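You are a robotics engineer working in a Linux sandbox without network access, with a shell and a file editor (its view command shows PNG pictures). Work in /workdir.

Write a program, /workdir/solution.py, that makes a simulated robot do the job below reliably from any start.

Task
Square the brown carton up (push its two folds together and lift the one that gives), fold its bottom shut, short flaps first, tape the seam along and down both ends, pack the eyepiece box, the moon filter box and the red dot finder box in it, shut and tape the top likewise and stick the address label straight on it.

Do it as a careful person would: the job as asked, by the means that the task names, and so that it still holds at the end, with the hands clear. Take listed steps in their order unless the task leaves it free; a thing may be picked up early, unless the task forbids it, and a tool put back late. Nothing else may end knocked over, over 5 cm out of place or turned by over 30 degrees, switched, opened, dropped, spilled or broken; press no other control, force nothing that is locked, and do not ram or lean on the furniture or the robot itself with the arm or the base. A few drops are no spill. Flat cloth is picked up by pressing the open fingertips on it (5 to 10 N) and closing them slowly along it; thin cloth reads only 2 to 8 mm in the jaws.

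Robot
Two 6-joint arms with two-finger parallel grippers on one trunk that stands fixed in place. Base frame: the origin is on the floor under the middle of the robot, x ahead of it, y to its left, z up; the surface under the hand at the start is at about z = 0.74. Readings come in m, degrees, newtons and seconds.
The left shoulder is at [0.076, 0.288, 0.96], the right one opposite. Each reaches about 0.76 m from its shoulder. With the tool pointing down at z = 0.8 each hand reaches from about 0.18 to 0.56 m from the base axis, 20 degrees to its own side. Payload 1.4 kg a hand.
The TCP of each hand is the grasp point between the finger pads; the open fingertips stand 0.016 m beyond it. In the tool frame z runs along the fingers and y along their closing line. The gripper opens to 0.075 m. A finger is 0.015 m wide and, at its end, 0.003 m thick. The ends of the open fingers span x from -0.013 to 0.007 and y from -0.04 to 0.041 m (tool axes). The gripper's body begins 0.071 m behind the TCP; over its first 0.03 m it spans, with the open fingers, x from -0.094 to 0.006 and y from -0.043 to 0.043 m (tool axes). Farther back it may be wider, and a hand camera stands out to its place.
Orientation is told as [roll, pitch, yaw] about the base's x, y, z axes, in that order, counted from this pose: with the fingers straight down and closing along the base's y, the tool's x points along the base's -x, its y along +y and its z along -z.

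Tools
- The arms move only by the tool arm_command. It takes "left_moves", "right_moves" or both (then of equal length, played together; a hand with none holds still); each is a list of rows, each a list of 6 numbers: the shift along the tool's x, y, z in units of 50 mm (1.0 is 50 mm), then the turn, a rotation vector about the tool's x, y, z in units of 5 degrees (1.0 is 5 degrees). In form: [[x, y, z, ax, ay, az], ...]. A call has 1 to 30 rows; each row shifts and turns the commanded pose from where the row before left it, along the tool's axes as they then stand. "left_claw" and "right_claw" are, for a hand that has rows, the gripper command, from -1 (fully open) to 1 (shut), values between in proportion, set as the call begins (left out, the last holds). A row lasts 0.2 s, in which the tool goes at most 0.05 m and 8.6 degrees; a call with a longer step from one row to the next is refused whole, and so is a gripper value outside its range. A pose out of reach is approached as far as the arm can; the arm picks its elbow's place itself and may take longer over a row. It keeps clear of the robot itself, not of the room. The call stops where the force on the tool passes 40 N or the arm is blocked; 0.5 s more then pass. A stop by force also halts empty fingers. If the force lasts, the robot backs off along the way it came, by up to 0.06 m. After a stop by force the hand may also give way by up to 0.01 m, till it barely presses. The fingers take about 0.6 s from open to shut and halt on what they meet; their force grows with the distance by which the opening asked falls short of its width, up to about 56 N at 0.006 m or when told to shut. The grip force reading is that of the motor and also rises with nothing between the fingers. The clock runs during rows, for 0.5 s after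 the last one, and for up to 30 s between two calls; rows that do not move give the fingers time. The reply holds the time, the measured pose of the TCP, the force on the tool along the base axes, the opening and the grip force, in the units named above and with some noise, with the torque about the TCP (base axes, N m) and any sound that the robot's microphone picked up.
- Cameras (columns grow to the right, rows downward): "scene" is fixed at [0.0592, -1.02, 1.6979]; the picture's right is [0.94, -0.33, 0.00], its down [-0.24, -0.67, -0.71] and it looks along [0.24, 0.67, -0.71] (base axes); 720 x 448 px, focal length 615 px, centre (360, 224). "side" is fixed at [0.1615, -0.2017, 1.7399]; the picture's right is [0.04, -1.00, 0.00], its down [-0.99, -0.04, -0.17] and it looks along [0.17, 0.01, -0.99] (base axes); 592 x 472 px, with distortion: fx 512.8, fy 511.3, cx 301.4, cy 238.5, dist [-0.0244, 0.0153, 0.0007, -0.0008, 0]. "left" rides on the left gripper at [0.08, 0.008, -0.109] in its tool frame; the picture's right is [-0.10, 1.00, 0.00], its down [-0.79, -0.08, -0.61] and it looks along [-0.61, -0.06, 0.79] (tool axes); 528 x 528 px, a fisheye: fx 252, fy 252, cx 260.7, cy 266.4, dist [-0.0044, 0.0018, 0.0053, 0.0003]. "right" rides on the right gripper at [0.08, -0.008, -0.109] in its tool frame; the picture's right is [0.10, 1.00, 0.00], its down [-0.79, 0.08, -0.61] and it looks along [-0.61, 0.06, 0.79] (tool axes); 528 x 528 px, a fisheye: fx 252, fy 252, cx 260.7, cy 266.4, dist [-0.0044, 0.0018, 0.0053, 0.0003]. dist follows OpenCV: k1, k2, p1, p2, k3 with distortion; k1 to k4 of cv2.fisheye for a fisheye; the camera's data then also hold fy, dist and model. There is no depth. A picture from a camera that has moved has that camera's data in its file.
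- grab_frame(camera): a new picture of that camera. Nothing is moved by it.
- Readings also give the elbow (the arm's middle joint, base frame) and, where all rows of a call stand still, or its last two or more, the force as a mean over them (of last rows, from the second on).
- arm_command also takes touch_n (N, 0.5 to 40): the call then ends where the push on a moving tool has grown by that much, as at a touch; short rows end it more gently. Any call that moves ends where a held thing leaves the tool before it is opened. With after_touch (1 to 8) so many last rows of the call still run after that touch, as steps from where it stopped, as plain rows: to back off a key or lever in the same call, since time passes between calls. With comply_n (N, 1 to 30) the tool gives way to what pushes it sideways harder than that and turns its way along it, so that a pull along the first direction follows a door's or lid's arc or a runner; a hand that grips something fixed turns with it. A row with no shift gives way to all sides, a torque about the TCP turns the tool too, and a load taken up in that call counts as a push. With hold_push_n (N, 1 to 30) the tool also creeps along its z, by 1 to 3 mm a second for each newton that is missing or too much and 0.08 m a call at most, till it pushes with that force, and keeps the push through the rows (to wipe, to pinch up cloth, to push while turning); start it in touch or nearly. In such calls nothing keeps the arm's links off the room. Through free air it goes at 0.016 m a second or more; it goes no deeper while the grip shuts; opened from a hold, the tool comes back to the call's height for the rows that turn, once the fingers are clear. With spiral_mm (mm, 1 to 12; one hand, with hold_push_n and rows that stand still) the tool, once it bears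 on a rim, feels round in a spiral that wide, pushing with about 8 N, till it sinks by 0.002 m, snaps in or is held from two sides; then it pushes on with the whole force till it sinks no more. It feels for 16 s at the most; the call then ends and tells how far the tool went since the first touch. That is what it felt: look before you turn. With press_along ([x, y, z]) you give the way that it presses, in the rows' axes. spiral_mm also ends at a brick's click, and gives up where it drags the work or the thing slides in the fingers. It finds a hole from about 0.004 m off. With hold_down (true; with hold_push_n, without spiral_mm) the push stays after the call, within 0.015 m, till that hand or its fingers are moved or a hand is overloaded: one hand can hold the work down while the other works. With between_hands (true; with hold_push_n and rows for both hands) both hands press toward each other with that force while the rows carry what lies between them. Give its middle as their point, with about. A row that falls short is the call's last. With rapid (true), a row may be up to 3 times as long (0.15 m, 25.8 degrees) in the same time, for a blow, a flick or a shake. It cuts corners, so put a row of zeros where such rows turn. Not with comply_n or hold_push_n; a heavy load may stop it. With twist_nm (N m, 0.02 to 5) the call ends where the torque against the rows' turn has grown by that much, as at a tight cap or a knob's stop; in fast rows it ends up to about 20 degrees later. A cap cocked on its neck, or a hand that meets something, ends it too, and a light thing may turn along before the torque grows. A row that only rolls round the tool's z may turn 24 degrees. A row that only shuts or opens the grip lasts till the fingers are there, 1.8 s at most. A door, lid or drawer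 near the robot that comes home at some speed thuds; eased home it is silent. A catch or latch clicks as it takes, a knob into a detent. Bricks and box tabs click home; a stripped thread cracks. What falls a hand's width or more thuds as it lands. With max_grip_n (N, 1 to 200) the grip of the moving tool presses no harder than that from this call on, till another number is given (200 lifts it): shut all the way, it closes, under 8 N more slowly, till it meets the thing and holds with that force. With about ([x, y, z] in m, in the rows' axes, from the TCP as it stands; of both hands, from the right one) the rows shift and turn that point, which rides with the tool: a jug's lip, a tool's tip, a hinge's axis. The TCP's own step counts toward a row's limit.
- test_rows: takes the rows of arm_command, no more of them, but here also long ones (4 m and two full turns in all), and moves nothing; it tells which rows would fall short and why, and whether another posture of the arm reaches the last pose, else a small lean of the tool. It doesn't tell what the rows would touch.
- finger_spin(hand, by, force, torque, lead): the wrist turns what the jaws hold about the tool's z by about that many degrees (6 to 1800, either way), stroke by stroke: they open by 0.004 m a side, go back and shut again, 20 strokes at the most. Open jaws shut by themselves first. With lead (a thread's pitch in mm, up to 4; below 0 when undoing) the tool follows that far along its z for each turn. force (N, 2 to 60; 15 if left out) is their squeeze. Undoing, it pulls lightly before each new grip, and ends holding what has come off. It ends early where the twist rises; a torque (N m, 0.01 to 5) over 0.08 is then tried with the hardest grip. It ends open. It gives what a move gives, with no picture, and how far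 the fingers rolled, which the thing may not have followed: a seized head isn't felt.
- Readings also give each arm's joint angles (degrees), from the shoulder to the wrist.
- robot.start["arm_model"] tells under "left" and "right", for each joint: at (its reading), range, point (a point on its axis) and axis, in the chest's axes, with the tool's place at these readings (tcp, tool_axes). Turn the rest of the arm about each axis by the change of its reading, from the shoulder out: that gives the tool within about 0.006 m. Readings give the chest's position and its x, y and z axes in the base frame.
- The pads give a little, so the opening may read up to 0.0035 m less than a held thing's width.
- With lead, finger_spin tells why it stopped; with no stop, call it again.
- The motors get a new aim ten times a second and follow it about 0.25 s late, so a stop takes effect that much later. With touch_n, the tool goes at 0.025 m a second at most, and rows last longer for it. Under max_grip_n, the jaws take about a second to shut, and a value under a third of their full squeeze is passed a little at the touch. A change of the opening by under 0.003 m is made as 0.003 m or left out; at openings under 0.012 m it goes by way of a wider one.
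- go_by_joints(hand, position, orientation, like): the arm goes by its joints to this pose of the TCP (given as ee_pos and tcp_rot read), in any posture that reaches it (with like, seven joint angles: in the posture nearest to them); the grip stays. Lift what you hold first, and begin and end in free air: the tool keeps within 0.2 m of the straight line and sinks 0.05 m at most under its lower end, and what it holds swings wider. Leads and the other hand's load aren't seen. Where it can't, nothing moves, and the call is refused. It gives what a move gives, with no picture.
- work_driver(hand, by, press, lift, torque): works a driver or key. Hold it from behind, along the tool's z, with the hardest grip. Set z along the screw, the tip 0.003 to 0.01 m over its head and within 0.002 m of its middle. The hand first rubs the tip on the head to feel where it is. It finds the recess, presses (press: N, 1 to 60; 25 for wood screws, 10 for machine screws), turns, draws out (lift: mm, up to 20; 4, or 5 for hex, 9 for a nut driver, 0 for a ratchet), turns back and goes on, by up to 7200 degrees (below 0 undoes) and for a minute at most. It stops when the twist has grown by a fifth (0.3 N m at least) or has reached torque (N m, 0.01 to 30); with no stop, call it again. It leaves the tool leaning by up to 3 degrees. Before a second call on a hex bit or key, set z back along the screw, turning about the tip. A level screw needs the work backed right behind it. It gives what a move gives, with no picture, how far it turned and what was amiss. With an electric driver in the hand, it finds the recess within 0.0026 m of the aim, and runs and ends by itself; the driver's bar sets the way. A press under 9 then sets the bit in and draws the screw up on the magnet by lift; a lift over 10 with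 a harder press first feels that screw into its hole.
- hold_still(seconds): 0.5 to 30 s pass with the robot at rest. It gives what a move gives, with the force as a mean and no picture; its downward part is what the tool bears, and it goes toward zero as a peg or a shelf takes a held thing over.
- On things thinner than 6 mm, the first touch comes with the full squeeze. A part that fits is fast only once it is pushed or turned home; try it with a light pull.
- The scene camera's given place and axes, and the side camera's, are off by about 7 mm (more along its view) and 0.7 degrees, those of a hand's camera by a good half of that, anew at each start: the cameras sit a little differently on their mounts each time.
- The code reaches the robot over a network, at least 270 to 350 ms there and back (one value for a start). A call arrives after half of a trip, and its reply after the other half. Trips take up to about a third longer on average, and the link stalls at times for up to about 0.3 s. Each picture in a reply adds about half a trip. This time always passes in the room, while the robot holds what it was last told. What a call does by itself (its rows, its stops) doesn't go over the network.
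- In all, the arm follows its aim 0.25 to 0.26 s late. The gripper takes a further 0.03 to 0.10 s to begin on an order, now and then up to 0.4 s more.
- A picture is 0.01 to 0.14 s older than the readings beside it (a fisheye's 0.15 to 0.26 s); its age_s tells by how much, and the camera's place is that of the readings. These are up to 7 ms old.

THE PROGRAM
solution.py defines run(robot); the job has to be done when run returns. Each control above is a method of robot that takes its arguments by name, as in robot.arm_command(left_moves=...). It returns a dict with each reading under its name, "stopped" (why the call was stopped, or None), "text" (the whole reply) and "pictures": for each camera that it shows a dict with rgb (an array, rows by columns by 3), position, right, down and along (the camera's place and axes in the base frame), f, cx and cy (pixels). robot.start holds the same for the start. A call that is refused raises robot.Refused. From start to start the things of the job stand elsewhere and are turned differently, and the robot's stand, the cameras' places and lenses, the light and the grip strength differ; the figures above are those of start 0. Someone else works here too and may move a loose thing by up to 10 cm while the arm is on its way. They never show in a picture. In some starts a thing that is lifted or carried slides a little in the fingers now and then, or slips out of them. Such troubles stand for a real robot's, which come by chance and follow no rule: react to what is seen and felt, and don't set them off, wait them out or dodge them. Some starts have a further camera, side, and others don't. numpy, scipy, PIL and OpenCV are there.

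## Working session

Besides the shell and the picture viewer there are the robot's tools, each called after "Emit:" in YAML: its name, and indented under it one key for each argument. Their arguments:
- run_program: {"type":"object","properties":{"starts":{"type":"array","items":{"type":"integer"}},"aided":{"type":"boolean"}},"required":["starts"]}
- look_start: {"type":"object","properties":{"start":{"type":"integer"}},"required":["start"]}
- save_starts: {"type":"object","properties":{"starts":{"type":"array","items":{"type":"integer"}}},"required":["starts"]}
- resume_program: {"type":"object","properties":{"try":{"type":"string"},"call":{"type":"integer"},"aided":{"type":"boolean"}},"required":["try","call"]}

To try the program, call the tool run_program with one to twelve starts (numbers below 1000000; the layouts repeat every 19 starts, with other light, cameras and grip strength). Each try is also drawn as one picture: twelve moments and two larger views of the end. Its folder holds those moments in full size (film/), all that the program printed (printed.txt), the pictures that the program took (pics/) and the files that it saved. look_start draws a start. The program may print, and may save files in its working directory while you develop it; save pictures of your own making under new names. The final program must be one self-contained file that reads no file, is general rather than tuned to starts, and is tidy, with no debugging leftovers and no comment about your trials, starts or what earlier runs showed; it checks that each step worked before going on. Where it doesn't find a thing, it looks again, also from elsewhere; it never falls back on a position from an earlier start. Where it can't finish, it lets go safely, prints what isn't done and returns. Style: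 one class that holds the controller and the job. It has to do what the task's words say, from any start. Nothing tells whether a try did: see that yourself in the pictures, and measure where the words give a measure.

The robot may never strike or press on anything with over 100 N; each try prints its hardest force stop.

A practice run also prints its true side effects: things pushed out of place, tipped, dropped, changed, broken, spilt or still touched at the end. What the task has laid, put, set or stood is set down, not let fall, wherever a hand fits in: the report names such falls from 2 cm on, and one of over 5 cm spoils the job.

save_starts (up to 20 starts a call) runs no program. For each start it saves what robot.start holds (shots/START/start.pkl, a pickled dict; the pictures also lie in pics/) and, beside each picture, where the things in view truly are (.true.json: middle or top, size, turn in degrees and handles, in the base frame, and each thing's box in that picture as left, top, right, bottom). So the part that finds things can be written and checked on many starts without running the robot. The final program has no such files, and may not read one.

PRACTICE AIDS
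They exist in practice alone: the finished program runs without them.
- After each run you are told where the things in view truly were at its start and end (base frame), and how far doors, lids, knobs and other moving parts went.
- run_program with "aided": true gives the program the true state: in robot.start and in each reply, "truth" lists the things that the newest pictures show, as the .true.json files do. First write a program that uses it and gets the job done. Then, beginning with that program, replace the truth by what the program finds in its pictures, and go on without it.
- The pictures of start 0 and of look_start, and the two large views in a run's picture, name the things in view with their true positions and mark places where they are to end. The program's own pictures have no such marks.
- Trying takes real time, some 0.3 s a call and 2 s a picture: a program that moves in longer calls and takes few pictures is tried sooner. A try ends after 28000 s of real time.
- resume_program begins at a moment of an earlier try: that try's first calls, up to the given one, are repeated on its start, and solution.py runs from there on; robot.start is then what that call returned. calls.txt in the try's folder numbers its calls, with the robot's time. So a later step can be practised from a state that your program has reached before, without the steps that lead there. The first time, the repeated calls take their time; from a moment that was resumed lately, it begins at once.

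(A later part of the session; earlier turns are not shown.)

Emit:
run_program:
  starts: [115,121,117,118,119,120,123,124]
  aided: true

```text
start 115: the program did not end by itself; ended at 223 s after 96 calls; force stops 0; side effects: none; picture: runs/075_start115/film.png
truly, at the start (base frame, m): brown carton middle [0.409, -0.209, 0.742], turned -77.0 degrees; eyepiece box middle [0.487, 0.023, 0.771], turned 121.0 degrees; brown carton inside top [0.366, -0.219, 0.818], turned -77.0 degrees; moon filter box middle [0.451, 0.083, 0.761], turned 121.0 degrees; red dot finder box middle [0.415, 0.143, 0.769], turned 121.0 degrees; address label middle [0.626, 0.132, 0.815], turned -101.0 degrees; goods board middle [0.451, 0.083, 0.744], turned 121.0 degrees; brown carton left bottom flap middle [0.32, -0.199, 0.748], turned to 0.0 degrees (shut 90.0, open 0.0); brown carton front bottom flap middle [0.323, -0.229, 0.742], turned to 0.0 degrees (shut 90.0, open 0.0); brown carton left wall middle [0.403, -0.18, 0.748], turned to 2.0 degrees (shut 90.0, open 0.0); brown carton back bottom flap middle [0.356, -0.375, 0.751], turned to 0.0 degrees (shut 90.0, open 0.0); brown carton back wall middle [0.443, -0.356, 0.751], turned to 178.0 degrees (shut 90.0, open 0.0); brown carton right bottom flap middle [0.366, -0.404, 0.744], turned to -0.0 degrees (shut 90.0, open 0.0); brown carton left top flap middle [0.485, -0.161, 0.748], turned to 0.0 degrees (shut 90.0, open 0.0); brown carton front top flap middle [0.496, -0.19, 0.742], turned to 0.0 degrees (shut 90.0, open 0.0); brown carton right wall middle [0.449, -0.385, 0.744], turned to 2.0 degrees (shut 90.0, open 0.0)
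truly, at the end (base frame, m): brown carton middle [0.362, -0.231, 0.866], turned -53.0 degrees; eyepiece box middle [0.49, 0.028, 0.771], turned 120.0 degrees; brown carton inside top [0.424, -0.185, 0.911], turned -53.0 degrees; moon filter box middle [0.451, 0.083, 0.761], turned 121.0 degrees; red dot finder box middle [0.415, 0.143, 0.769], turned 121.0 degrees; address label middle [0.626, 0.132, 0.815], turned -101.0 degrees; brown carton front bottom flap middle [0.362, -0.232, 0.955], turned to -1.4 degrees (shut 90.0, open 0.0); brown carton left bottom flap middle [0.38, -0.129, 0.935], turned to 55.8 degrees (shut 90.0, open 0.0); brown carton back bottom flap middle [0.49, -0.144, 0.955], turned to -1.3 degrees (shut 90.0, open 0.0); brown carton left wall middle [0.362, -0.102, 0.866], turned to 87.3 degrees (shut 90.0, open 0.0); brown carton right bottom flap middle [0.472, -0.249, 0.936], turned to 53.4 degrees (shut 90.0, open 0.0); brown carton back wall middle [0.489, -0.145, 0.866], turned to 92.7 degrees (shut 90.0, open 0.0); brown carton right wall middle [0.49, -0.274, 0.866], turned to 87.3 degrees (shut 90.0, open 0.0); brown carton left top flap middle [0.362, -0.102, 0.782], turned to 0.0 degrees (shut 90.0, open 0.0); brown carton front top flap middle [0.363, -0.231, 0.778], turned to 2.0 degrees (shut 90.0, open 0.0); brown carton back top flap middle [0.489, -0.145, 0.778], turned to 0.2 degrees (shut 90.0, open 0.0)
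truly, parts that move: brown carton left bottom flap turns from 90 (shut) to 0 (open) degrees: 0 at the start, 0 to 103.7 on the way, 55.8 at the end; brown carton front bottom flap turns from 90 (shut) to 0 (open) degrees: 0 at the start, -3.6 to 0.2 on the way, -1.4 at the end; brown carton left wall turns from 90 (shut) to 0 (open) degrees: 2 at the start, 2 to 135 on the way, 87.3 at the end; brown carton back bottom flap turns from 90 (shut) to 0 (open) degrees: 0 at the start, -6.3 to 1.2 on the way, -1.3 at the end; brown carton back wall turns from 90 (shut) to 0 (open) degrees: 178 at the start, 45 to 178 on the way, 92.7 at the end; brown carton right bottom flap turns from 90 (shut) to 0 (open) degrees: -0 at the start, -0 to 99 on the way, 53.4 at the end; brown carton left top flap turns from 90 (shut) to 0 (open) degrees: 0 at the start, 0 to 0 on the way, 0 at the end; brown carton front top flap turns from 90 (shut) to 0 (open) degrees: 0 at the start, 0 to 3.1 on the way, 2 at the end

start 121: the program ran to its end; ended at 916 s after 376 calls; force stops 0; side effects: none; picture: runs/075_start121/film.png
truly, at the start (base frame, m): eyepiece box middle [0.462, 0.297, 0.771], turned -101.0 degrees; brown carton inside top [0.454, -0.11, 0.818], turned -75.0 degrees; moon filter box middle [0.449, 0.228, 0.761], turned -101.0 degrees; red dot finder box middle [0.436, 0.159, 0.769], turned -101.0 degrees; address label middle [0.611, 0.139, 0.815], turned -60.0 degrees; goods board middle [0.449, 0.228, 0.744], turned -101.0 degrees; brown carton left bottom flap middle [0.407, -0.092, 0.748], turned to 0.0 degrees (shut 90.0, open 0.0); brown carton front bottom flap middle [0.411, -0.122, 0.742], turned to 0.0 degrees (shut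 90.0, open 0.0); brown carton left wall middle [0.489, -0.07, 0.748], turned to 2.0 degrees (shut 90.0, open 0.0); brown carton back bottom flap middle [0.449, -0.267, 0.751], turned to 0.0 degrees (shut 90.0, open 0.0); brown carton right bottom flap middle [0.461, -0.295, 0.744], turned to -0.0 degrees (shut 90.0, open 0.0); label feeder middle [0.633, 0.152, 0.777], turned -60.0 degrees; brown carton back wall middle [0.535, -0.244, 0.751], turned to 178.0 degrees (shut 90.0, open 0.0); brown carton left top flap middle [0.571, -0.048, 0.748], turned to 0.0 degrees (shut 90.0, open 0.0); brown carton front top flap middle [0.583, -0.076, 0.742], turned to 0.0 degrees (shut 90.0, open 0.0); brown carton right wall middle [0.543, -0.273, 0.744], turned to 2.0 degrees (shut 90.0, open 0.0)
truly, at the end (base frame, m): brown carton middle [0.545, -0.203, 0.866], turned 1.0 degrees; eyepiece box middle [0.462, 0.297, 0.771], turned -101.0 degrees; brown carton inside top [0.544, -0.126, 0.911], turned 1.0 degrees; moon filter box middle [0.449, 0.228, 0.761], turned -101.0 degrees; red dot finder box middle [0.436, 0.159, 0.769], turned -101.0 degrees; address label middle [0.611, 0.139, 0.815], turned -60.0 degrees; brown carton back bottom flap middle [0.548, -0.087, 0.917], turned to 90.3 degrees (shut 90.0, open 0.0); brown carton back wall middle [0.547, -0.049, 0.866], turned to 91.7 degrees (shut 90.0, open 0.0); brown carton left bottom flap middle [0.477, -0.128, 0.913], turned to 90.0 degrees (shut 90.0, open 0.0); brown carton right bottom flap middle [0.615, -0.124, 0.913], turned to 90.0 degrees (shut 90.0, open 0.0); brown carton front bottom flap middle [0.544, -0.165, 0.917], turned to 90.3 degrees (shut 90.0, open 0.0); brown carton left wall middle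 [0.439, -0.127, 0.866], turned to 88.3 degrees (shut 90.0, open 0.0); brown carton back top flap middle [0.547, -0.05, 0.778], turned to 1.5 degrees (shut 90.0, open 0.0); brown carton right wall middle [0.653, -0.125, 0.866], turned to 88.3 degrees (shut 90.0, open 0.0); brown carton left top flap middle [0.439, -0.127, 0.782], turned to -0.0 degrees (shut 90.0, open 0.0); label feeder middle [0.633, 0.152, 0.777], turned -60.0 degrees
truly, parts that move: brown carton left bottom flap turns from 90 (shut) to 0 (open) degrees: 0 at the start, 0 to 147.6 on the way, 90 at the end; brown carton front bottom flap turns from 90 (shut) to 0 (open) degrees: 0 at the start, -3.8 to 90.3 on the way, 90.3 at the end; brown carton left wall turns from 90 (shut) to 0 (open) degrees: 2 at the start, 2 to 135 on the way, 88.3 at the end; brown carton back bottom flap turns from 90 (shut) to 0 (open) degrees: 0 at the start, -6.3 to 90.3 on the way, 90.3 at the end; brown carton right bottom flap turns from 90 (shut) to 0 (open) degrees: -0 at the start, -0 to 145.5 on the way, 90 at the end; brown carton back wall turns from 90 (shut) to 0 (open) degrees: 178 at the start, 45 to 178 on the way, 91.7 at the end; brown carton left top flap turns from 90 (shut) to 0 (open) degrees: 0 at the start, 0 to 0 on the way, -0 at the end; brown carton front top flap turns from 90 (shut) to 0 (open) degrees: 0 at the start, -2.5 to 3.3 on the way, 0.2 at the end
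Trying to tape the bottom: the tape does not run all the way.
   at 254
Trying to tape the bottom: the tape does not run all the way.
   at 348
Trying to tape the bottom: the carton was lost from sight.
   at 357
Trying to tape the bottom: the carton was lost from sight.
   at 366
Trying to tape the bottom: the carton was lost from sight.
   at 375
UNFINISHED 5 tape the bottom
stage 4 calls 376 cpu 493 wall 2112

start 117: the program ran to its end; ended at 1307 s after 560 calls; force stops 0; side effects: none; picture: runs/075_start117/film.png
truly, at the start (base frame, m): brown carton middle [0.39, -0.07, 0.742], turned -90.0 degrees; eyepiece box middle [0.329, 0.115, 0.771], turned 93.0 degrees; brown carton inside top [0.345, -0.07, 0.818], turned -90.0 degrees; moon filter box middle [0.325, 0.185, 0.761], turned 93.0 degrees; red dot finder box middle [0.321, 0.255, 0.769], turned 93.0 degrees; address label middle [0.514, 0.21, 0.815], turned -90.0 degrees; brown carton left bottom flap middle [0.305, -0.04, 0.748], turned to 0.0 degrees (shut 90.0, open 0.0); goods board middle [0.325, 0.185, 0.744], turned 93.0 degrees; brown carton front bottom flap middle [0.301, -0.07, 0.742], turned to 0.0 degrees (shut 90.0, open 0.0); brown carton left wall middle [0.39, -0.04, 0.748], turned to 2.0 degrees (shut 90.0, open 0.0); brown carton back bottom flap middle [0.301, -0.22, 0.751], turned to 0.0 degrees (shut 90.0, open 0.0); brown carton left top flap middle [0.475, -0.04, 0.748], turned to 0.0 degrees (shut 90.0, open 0.0); brown carton back wall middle [0.39, -0.22, 0.751], turned to 178.0 degrees (shut 90.0, open 0.0); label feeder middle [0.54, 0.21, 0.777], turned -90.0 degrees; brown carton front top flap middle [0.479, -0.07, 0.742], turned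 to 0.0 degrees (shut 90.0, open 0.0); brown carton right bottom flap middle [0.305, -0.25, 0.744], turned to -0.0 degrees (shut 90.0, open 0.0)
truly, at the end (base frame, m): brown carton middle [0.426, -0.078, 0.792], turned -63.0 degrees; eyepiece box middle [0.368, -0.1, 0.765], turned -61.0 degrees; brown carton inside top [0.357, -0.113, 0.748], turned -63.0 degrees; moon filter box middle [0.414, -0.142, 0.76], turned -65.0 degrees; red dot finder box middle [0.363, -0.107, 0.807], turned -62.0 degrees; address label middle [0.373, -0.101, 0.845], turned -154.0 degrees; red tape gun middle [0.408, -0.39, 0.769], turned 0.0 degrees; goods board middle [0.325, 0.185, 0.744], turned 93.0 degrees; brown carton right top flap middle [0.388, -0.177, 0.839], turned to 90.4 degrees (shut 90.0, open 0.0); brown carton right wall middle [0.406, -0.211, 0.792], turned to 88.0 degrees (shut 90.0, open 0.0); brown carton back top flap middle [0.325, -0.135, 0.843], turned to 90.1 degrees (shut 90.0, open 0.0); label feeder middle [0.54, 0.21, 0.777], turned -90.0 degrees; brown carton back wall middle [0.291, -0.152, 0.792], turned to 92.0 degrees (shut 90.0, open 0.0); brown carton front top flap middle [0.392, -0.095, 0.843], turned to 90.3 degrees (shut 90.0, open 0.0); brown carton left wall middle [0.31, -0.02, 0.792], turned to 88.0 degrees (shut 90.0, open 0.0); brown carton left top flap middle [0.328, -0.053, 0.837], turned to 92.9 degrees (shut 90.0, open 0.0)
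truly, parts that move: brown carton left bottom flap turns from 90 (shut) to 0 (open) degrees: 0 at the start, 0 to 155.7 on the way, 90.8 at the end; brown carton front bottom flap turns from 90 (shut) to 0 (open) degrees: 0 at the start, -2.1 to 90.4 on the way, 90 at the end; brown carton left wall turns from 90 (shut) to 0 (open) degrees: 2 at the start, 2 to 135 on the way, 88 at the end; brown carton back bottom flap turns from 90 (shut) to 0 (open) degrees: 0 at the start, -6.1 to 90.3 on the way, 90 at the end; brown carton left top flap turns from 90 (shut) to 0 (open) degrees: 0 at the start, 0 to 153.8 on the way, 92.9 at the end; brown carton back wall turns from 90 (shut) to 0 (open) degrees: 178 at the start, 45 to 178 on the way, 92 at the end; brown carton front top flap turns from 90 (shut) to 0 (open) degrees: 0 at the start, -2.8 to 90.4 on the way, 90.3 at the end; brown carton right bottom flap turns from 90 (shut) to 0 (open) degrees: -0 at the start, -0 to 145.8 on the way, 89.7 at the end
  label sc0.85 skew -0.3 at 6,-19,53 true skew -1.0 z845,845
stage 18 calls 560 cpu 273 wall 2215

start 118: the program ran to its end; ended at 1973 s after 831 calls; force stops 0; side effects: none; picture: runs/075_start118/film.png
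truly, at the start (base frame, m): brown carton middle [0.44, -0.12, 0.742], turned -90.0 degrees; eyepiece box middle [0.439, 0.325, 0.771], turned -99.0 degrees; brown carton inside top [0.395, -0.12, 0.818], turned -90.0 degrees; moon filter box middle [0.428, 0.256, 0.761], turned -99.0 degrees; red dot finder box middle [0.417, 0.187, 0.769], turned -99.0 degrees; address label middle [0.564, 0.16, 0.815], turned -90.0 degrees; goods board middle [0.428, 0.256, 0.744], turned -99.0 degrees; brown carton left bottom flap middle [0.355, -0.09, 0.748], turned to 0.0 degrees (shut 90.0, open 0.0); brown carton front bottom flap middle [0.351, -0.12, 0.742], turned to 0.0 degrees (shut 90.0, open 0.0); brown carton left wall middle [0.44, -0.09, 0.748], turned to 2.0 degrees (shut 90.0, open 0.0); label feeder middle [0.59, 0.16, 0.777], turned -90.0 degrees; brown carton back bottom flap middle [0.351, -0.27, 0.751], turned to 0.0 degrees (shut 90.0, open 0.0); brown carton right bottom flap middle [0.355, -0.3, 0.744], turned to -0.0 degrees (shut 90.0, open 0.0); brown carton back wall middle [0.44, -0.27, 0.751], turned to 178.0 degrees (shut 90.0, open 0.0); brown carton left top flap middle [0.525, -0.09, 0.748], turned to 0.0 degrees (shut 90.0, open 0.0); brown carton front top flap middle [0.529, -0.12, 0.742], turned to 0.0 degrees (shut 90.0, open 0.0)
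truly, at the end (base frame, m): brown carton middle [0.458, 0.016, 0.792], turned -49.0 degrees; eyepiece box middle [0.429, -0.015, 0.765], turned 132.0 degrees; moon filter box middle [0.478, -0.048, 0.76], turned 131.0 degrees; red dot finder box middle [0.424, -0.027, 0.807], turned 132.0 degrees; address label middle [0.43, -0.028, 0.845], turned -138.0 degrees; red tape gun middle [0.454, -0.453, 0.769], turned 0.0 degrees; goods board middle [0.428, 0.256, 0.744], turned -99.0 degrees; brown carton left top flap middle [0.358, 0.015, 0.839], turned to 90.0 degrees (shut 90.0, open 0.0); brown carton left wall middle [0.332, 0.043, 0.792], turned to 87.6 degrees (shut 90.0, open 0.0); brown carton front top flap middle [0.429, -0.01, 0.843], turned to 90.3 degrees (shut 90.0, open 0.0); brown carton right top flap middle [0.447, -0.09, 0.839], turned to 90.0 degrees (shut 90.0, open 0.0); brown carton back top flap middle [0.376, -0.065, 0.843], turned to 90.0 degrees (shut 90.0, open 0.0); label feeder middle [0.59, 0.16, 0.777], turned -90.0 degrees; brown carton left bottom flap middle [0.358, 0.015, 0.745], turned to 89.7 degrees (shut 90.0, open 0.0); brown carton back wall middle [0.347, -0.09, 0.793], turned to 92.4 degrees (shut 90.0, open 0.0); brown carton right wall middle [0.473, -0.118, 0.792], turned to 87.6 degrees (shut 90.0, open 0.0)
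truly, parts that move: brown carton left bottom flap turns from 90 (shut) to 0 (open) degrees: 0 at the start, 0 to 143.1 on the way, 89.7 at the end; brown carton front bottom flap turns from 90 (shut) to 0 (open) degrees: 0 at the start, -1.7 to 90.4 on the way, 90 at the end; brown carton left wall turns from 90 (shut) to 0 (open) degrees: 2 at the start, 2 to 135 on the way, 87.6 at the end; brown carton back bottom flap turns from 90 (shut) to 0 (open) degrees: 0 at the start, -5.3 to 90.3 on the way, 89.9 at the end; brown carton right bottom flap turns from 90 (shut) to 0 (open) degrees: -0 at the start, -0 to 150.4 on the way, 89.7 at the end; brown carton back wall turns from 90 (shut) to 0 (open) degrees: 178 at the start, 45 to 178 on the way, 92.4 at the end; brown carton left top flap turns from 90 (shut) to 0 (open) degrees: 0 at the start, 0 to 143.5 on the way, 90 at the end; brown carton front top flap turns from 90 (shut) to 0 (open) degrees: 0 at the start, -2 to 90.3 on the way, 90.3 at the end
Trying to fold the long bottom flaps: a flap sprang back.
   at 131
Trying to tape the bottom: the tape does not run all the way.
   at 235
Trying to tape the bottom: the tape did not get onto the top.
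   at 292
Trying to tape the bottom: no free way was found for the hands.
   at 293
UNFIN no look 308 face
Trying to tape the bottom: the tape does not run all the way.
   at 396
Trying to lay it down: the carton does not lie yet.
   at 489
  label sc0.86 skew 1.8 at -16,-27,53 true skew 1.0 z845,846
stage 18 calls 831 cpu 492 wall 3037

start 119: the program ran to its end; ended at 1265 s after 550 calls; force stops 0; side effects: none; picture: runs/075_start119/film.png
truly, at the start (base frame, m): brown carton middle [0.406, -0.152, 0.742], turned -72.0 degrees; eyepiece box middle [0.453, 0.121, 0.771], turned 122.0 degrees; brown carton inside top [0.363, -0.166, 0.819], turned -72.0 degrees; moon filter box middle [0.416, 0.18, 0.761], turned 122.0 degrees; red dot finder box middle [0.379, 0.239, 0.769], turned 122.0 degrees; address label middle [0.59, 0.117, 0.815], turned -75.0 degrees; brown carton left bottom flap middle [0.316, -0.15, 0.748], turned to 0.0 degrees (shut 90.0, open 0.0); brown carton front bottom flap middle [0.321, -0.179, 0.742], turned to -0.0 degrees (shut 90.0, open 0.0); brown carton left wall middle [0.396, -0.123, 0.748], turned to 2.0 degrees (shut 90.0, open 0.0); brown carton left top flap middle [0.477, -0.097, 0.748], turned to 0.0 degrees (shut 90.0, open 0.0); brown carton front top flap middle [0.49, -0.125, 0.742], turned to -0.0 degrees (shut 90.0, open 0.0); brown carton back bottom flap middle [0.368, -0.322, 0.751], turned to 0.0 degrees (shut 90.0, open 0.0); brown carton back wall middle [0.452, -0.295, 0.751], turned to 178.0 degrees (shut 90.0, open 0.0); goods board middle [0.416, 0.18, 0.744], turned 122.0 degrees; brown carton back top flap middle [0.537, -0.267, 0.751], turned to 0.0 degrees (shut 90.0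, open 0.0); label feeder middle [0.616, 0.123, 0.777], turned -75.0 degrees
truly, at the end (base frame, m): brown carton middle [0.467, -0.009, 0.792], turned -35.0 degrees; eyepiece box middle [0.404, -0.085, 0.765], turned 144.0 degrees; moon filter box middle [0.441, -0.131, 0.76], turned 144.0 degrees; address label middle [0.406, -0.085, 0.845], turned -125.0 degrees; goods board middle [0.416, 0.18, 0.744], turned 122.0 degrees; red tape gun middle [0.456, -0.507, 0.769], turned 9.0 degrees; brown carton left top flap middle [0.363, -0.032, 0.839], turned to 90.7 degrees (shut 90.0, open 0.0); brown carton left wall middle [0.333, -0.009, 0.792], turned to 91.9 degrees (shut 90.0, open 0.0); brown carton back top flap middle [0.396, -0.1, 0.843], turned to 90.2 degrees (shut 90.0, open 0.0); brown carton back wall middle [0.374, -0.132, 0.792], turned to 88.1 degrees (shut 90.0, open 0.0); brown carton front top flap middle [0.445, -0.04, 0.843], turned to 90.1 degrees (shut 90.0, open 0.0); brown carton right top flap middle [0.477, -0.109, 0.839], turned to 89.9 degrees (shut 90.0, open 0.0); brown carton right wall middle [0.508, -0.132, 0.792], turned to 91.9 degrees (shut 90.0, open 0.0); label feeder middle [0.616, 0.123, 0.777], turned -75.0 degrees; brown carton left bottom flap middle [0.363, -0.032, 0.745], turned to 89.7 degrees (shut 90.0, open 0.0); brown carton back bottom flap middle [0.396, -0.1, 0.742], turned to 90.0 degrees (shut 90.0, open 0.0)
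truly, parts that move: brown carton left bottom flap turns from 90 (shut) to 0 (open) degrees: 0 at the start, 0 to 149.8 on the way, 89.7 at the end; brown carton front bottom flap turns from 90 (shut) to 0 (open) degrees: -0 at the start, -3.4 to 90.4 on the way, 90 at the end; brown carton left wall turns from 90 (shut) to 0 (open) degrees: 2 at the start, 2 to 135 on the way, 91.9 at the end; brown carton left top flap turns from 90 (shut) to 0 (open) degrees: 0 at the start, 0 to 150.3 on the way, 90.7 at the end; brown carton front top flap turns from 90 (shut) to 0 (open) degrees: -0 at the start, -3.1 to 90.2 on the way, 90.1 at the end; brown carton back bottom flap turns from 90 (shut) to 0 (open) degrees: 0 at the start, -6 to 90.3 on the way, 90 at the end; brown carton back wall turns from 90 (shut) to 0 (open) degrees: 178 at the start, 45 to 178 on the way, 88.1 at the end; brown carton back top flap turns from 90 (shut) to 0 (open) degrees: 0 at the start, -0.7 to 90.4 on the way, 90.2 at the end
  label sc0.86 skew 0.2 at 4,19,53 true skew 0.0 z845,846
stage 18 calls 550 cpu 302 wall 2266

start 120: the simulator could not run this start; take another

start 123: the program ran to its end; ended at 1312 s after 572 calls; force stops 0; side effects: none; picture: runs/075_start123/film.png
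truly, at the start (base frame, m): brown carton middle [0.384, -0.15, 0.742], turned -79.0 degrees; eyepiece box middle [0.359, 0.24, 0.771], turned -53.0 degrees; brown carton inside top [0.34, -0.158, 0.818], turned -79.0 degrees; moon filter box middle [0.401, 0.184, 0.761], turned -53.0 degrees; red dot finder box middle [0.443, 0.129, 0.769], turned -53.0 degrees; address label middle [0.596, 0.121, 0.815], turned -103.0 degrees; brown carton left wall middle [0.379, -0.12, 0.748], turned to 2.0 degrees (shut 90.0, open 0.0); brown carton left bottom flap middle [0.295, -0.136, 0.748], turned to 0.0 degrees (shut 90.0, open 0.0); brown carton front bottom flap middle [0.297, -0.166, 0.742], turned to 0.0 degrees (shut 90.0, open 0.0); brown carton back wall middle [0.412, -0.297, 0.751], turned to 178.0 degrees (shut 90.0, open 0.0); goods board middle [0.401, 0.184, 0.744], turned -53.0 degrees; brown carton left top flap middle [0.462, -0.104, 0.748], turned to 0.0 degrees (shut 90.0, open 0.0); brown carton back bottom flap middle [0.325, -0.313, 0.751], turned to 0.0 degrees (shut 90.0, open 0.0); brown carton front top flap middle [0.472, -0.133, 0.742], turned to 0.0 degrees (shut 90.0, open 0.0); brown carton right wall middle [0.417, -0.327, 0.744], turned to 2.0 degrees (shut 90.0, open 0.0); brown carton right bottom flap middle [0.334, -0.342, 0.744], turned to -0.0 degrees (shut 90.0, open 0.0)
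truly, at the end (base frame, m): brown carton middle [0.46, -0.019, 0.792], turned -39.0 degrees; eyepiece box middle [0.393, -0.097, 0.765], turned -38.0 degrees; brown carton inside top [0.412, -0.079, 0.748], turned -39.0 degrees; moon filter box middle [0.433, -0.143, 0.76], turned -38.0 degrees; red dot finder box middle [0.408, -0.092, 0.807], turned -39.0 degrees; address label middle [0.396, -0.093, 0.845], turned -129.0 degrees; red tape gun middle [0.436, -0.475, 0.769], turned -3.0 degrees; goods board middle [0.401, 0.185, 0.744], turned -53.0 degrees; brown carton back top flap middle [0.393, -0.113, 0.843], turned to 90.2 degrees (shut 90.0, open 0.0); brown carton back wall middle [0.369, -0.143, 0.792], turned to 92.6 degrees (shut 90.0, open 0.0); brown carton left top flap middle [0.362, -0.037, 0.837], turned to 93.0 degrees (shut 90.0, open 0.0); brown carton left wall middle [0.331, -0.015, 0.792], turned to 87.4 degrees (shut 90.0, open 0.0); brown carton right top flap middle [0.467, -0.125, 0.839], turned to 89.9 degrees (shut 90.0, open 0.0); brown carton front top flap middle [0.436, -0.049, 0.843], turned to 90.2 degrees (shut 90.0, open 0.0); brown carton right wall middle [0.498, -0.148, 0.792], turned to 87.4 degrees (shut 90.0, open 0.0); brown carton left bottom flap middle [0.362, -0.037, 0.745], turned to 89.7 degrees (shut 90.0, open 0.0)
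truly, parts that move: brown carton left wall turns from 90 (shut) to 0 (open) degrees: 2 at the start, 2 to 135 on the way, 87.4 at the end; brown carton left bottom flap turns from 90 (shut) to 0 (open) degrees: 0 at the start, 0 to 149.8 on the way, 89.7 at the end; brown carton front bottom flap turns from 90 (shut) to 0 (open) degrees: 0 at the start, -3.1 to 90.3 on the way, 90 at the end; brown carton back wall turns from 90 (shut) to 0 (open) degrees: 178 at the start, 45 to 178 on the way, 92.6 at the end; brown carton left top flap turns from 90 (shut) to 0 (open) degrees: 0 at the start, 0 to 153.8 on the way, 93 at the end; brown carton back bottom flap turns from 90 (shut) to 0 (open) degrees: 0 at the start, -5.9 to 90.3 on the way, 90 at the end; brown carton front top flap turns from 90 (shut) to 0 (open) degrees: 0 at the start, -3.1 to 90.3 on the way, 90.2 at the end; brown carton right wall turns from 90 (shut) to 0 (open) degrees: 2 at the start, 2 to 135 on the way, 87.4 at the end
  label sc0.92 skew -0.4 at 6,21,53 true skew 0.0 z845,845
stage 18 calls 572 cpu 320 wall 2890

start 124: the program ran to its end; ended at 1462 s after 636 calls; force stops 0; side effects: none; picture: runs/075_start124/film.png
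truly, at the start (base frame, m): brown carton middle [0.489, -0.149, 0.742], turned -97.0 degrees; eyepiece box middle [0.35, 0.173, 0.771], turned -86.0 degrees; brown carton inside top [0.445, -0.143, 0.818], turned -97.0 degrees; moon filter box middle [0.355, 0.103, 0.761], turned -86.0 degrees; red dot finder box middle [0.36, 0.033, 0.769], turned -86.0 degrees; address label middle [0.564, 0.11, 0.815], turned -90.0 degrees; goods board middle [0.355, 0.103, 0.744], turned -86.0 degrees; brown carton front bottom flap middle [0.401, -0.138, 0.742], turned to 0.0 degrees (shut 90.0, open 0.0); brown carton left bottom flap middle [0.409, -0.108, 0.748], turned to 0.0 degrees (shut 90.0, open 0.0); brown carton back bottom flap middle [0.383, -0.286, 0.751], turned to 0.0 degrees (shut 90.0, open 0.0); brown carton right bottom flap middle [0.383, -0.317, 0.744], turned to -0.0 degrees (shut 90.0, open 0.0); label feeder middle [0.59, 0.11, 0.777], turned -90.0 degrees; brown carton left wall middle [0.493, -0.119, 0.748], turned to 2.0 degrees (shut 90.0, open 0.0); brown carton back wall middle [0.471, -0.298, 0.751], turned to 178.0 degrees (shut 90.0, open 0.0); brown carton right wall middle [0.467, -0.328, 0.744], turned to 2.0 degrees (shut 90.0, open 0.0); brown carton left top flap middle [0.578, -0.13, 0.748], turned to 0.0 degrees (shut 90.0, open 0.0)
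truly, at the end (base frame, m): brown carton middle [0.489, -0.108, 0.792], turned -51.0 degrees; eyepiece box middle [0.445, -0.136, 0.765], turned 128.0 degrees; brown carton inside top [0.43, -0.156, 0.748], turned -51.0 degrees; moon filter box middle [0.494, -0.175, 0.76], turned 127.0 degrees; red dot finder box middle [0.437, -0.145, 0.807], turned 130.0 degrees; address label middle [0.409, -0.168, 0.845], turned -142.0 degrees; brown carton back top flap middle [0.402, -0.184, 0.843], turned to 90.2 degrees (shut 90.0, open 0.0); brown carton right top flap middle [0.473, -0.212, 0.839], turned to 90.0 degrees (shut 90.0, open 0.0); brown carton back wall middle [0.372, -0.208, 0.792], turned to 91.6 degrees (shut 90.0, open 0.0); red tape gun middle [0.471, -0.489, 0.769], turned 0.0 degrees; brown carton right wall middle [0.498, -0.241, 0.792], turned to 88.4 degrees (shut 90.0, open 0.0); goods board middle [0.355, 0.103, 0.744], turned -86.0 degrees; brown carton front top flap middle [0.46, -0.132, 0.843], turned to 90.3 degrees (shut 90.0, open 0.0); brown carton left top flap middle [0.388, -0.104, 0.836], turned to 94.6 degrees (shut 90.0, open 0.0); brown carton back bottom flap middle [0.402, -0.184, 0.742], turned to 90.0 degrees (shut 90.0, open 0.0); brown carton left wall middle [0.364, -0.075, 0.792], turned to 88.4 degrees (shut 90.0, open 0.0)
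truly, parts that move: brown carton front bottom flap turns from 90 (shut) to 0 (open) degrees: 0 at the start, -2.7 to 90.5 on the way, 90 at the end; brown carton left bottom flap turns from 90 (shut) to 0 (open) degrees: 0 at the start, 0 to 155.9 on the way, 90.9 at the end; brown carton back bottom flap turns from 90 (shut) to 0 (open) degrees: 0 at the start, -6.1 to 90.4 on the way, 90 at the end; brown carton right bottom flap turns from 90 (shut) to 0 (open) degrees: -0 at the start, -0 to 143.6 on the way, 89.7 at the end; brown carton left wall turns from 90 (shut) to 0 (open) degrees: 2 at the start, 2 to 135 on the way, 88.4 at the end; brown carton back wall turns from 90 (shut) to 0 (open) degrees: 178 at the start, 45 to 178 on the way, 91.6 at the end; brown carton right wall turns from 90 (shut) to 0 (open) degrees: 2 at the start, 2 to 135 on the way, 88.4 at the end; brown carton left top flap turns from 90 (shut) to 0 (open) degrees: 0 at the start, 0 to 156.4 on the way, 94.6 at the end
Trying to fold the long bottom flaps: a flap sprang back.
   at 167
  label sc0.92 skew -0.5 at 5,24,53 true skew -1.0 z845,846
stage 18 calls 636 cpu 310 wall 2463
```

```bash
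cd /workdir; ls runs | tail -12; tail -20 runs/075_start115/printed.txt; tail -5 runs/075_start115/calls.txt; ls runs/075_start115; free -m
```

```text
074_start12
074_start2
074_start7
074_start8
075_start115
075_start117
075_start118
075_start119
075_start120
075_start121
075_start123
075_start124
92 218.7 s arm_command
93 221.3 s arm_command
94 221.6 s grab_frame
95 222.1 s grab_frame
96 222.6 s grab_frame
calls.txt
film
film.png
log.pkl
my
pics
printed.txt
solution.py
state16.pkl
state23.pkl
state38.pkl
state48.pkl
state62.pkl
state79.pkl
trace.txt
               total        used        free      shared  buff/cache   available
Mem:            3984         367        3140          13         716        3616
Swap:              0           0           0
```

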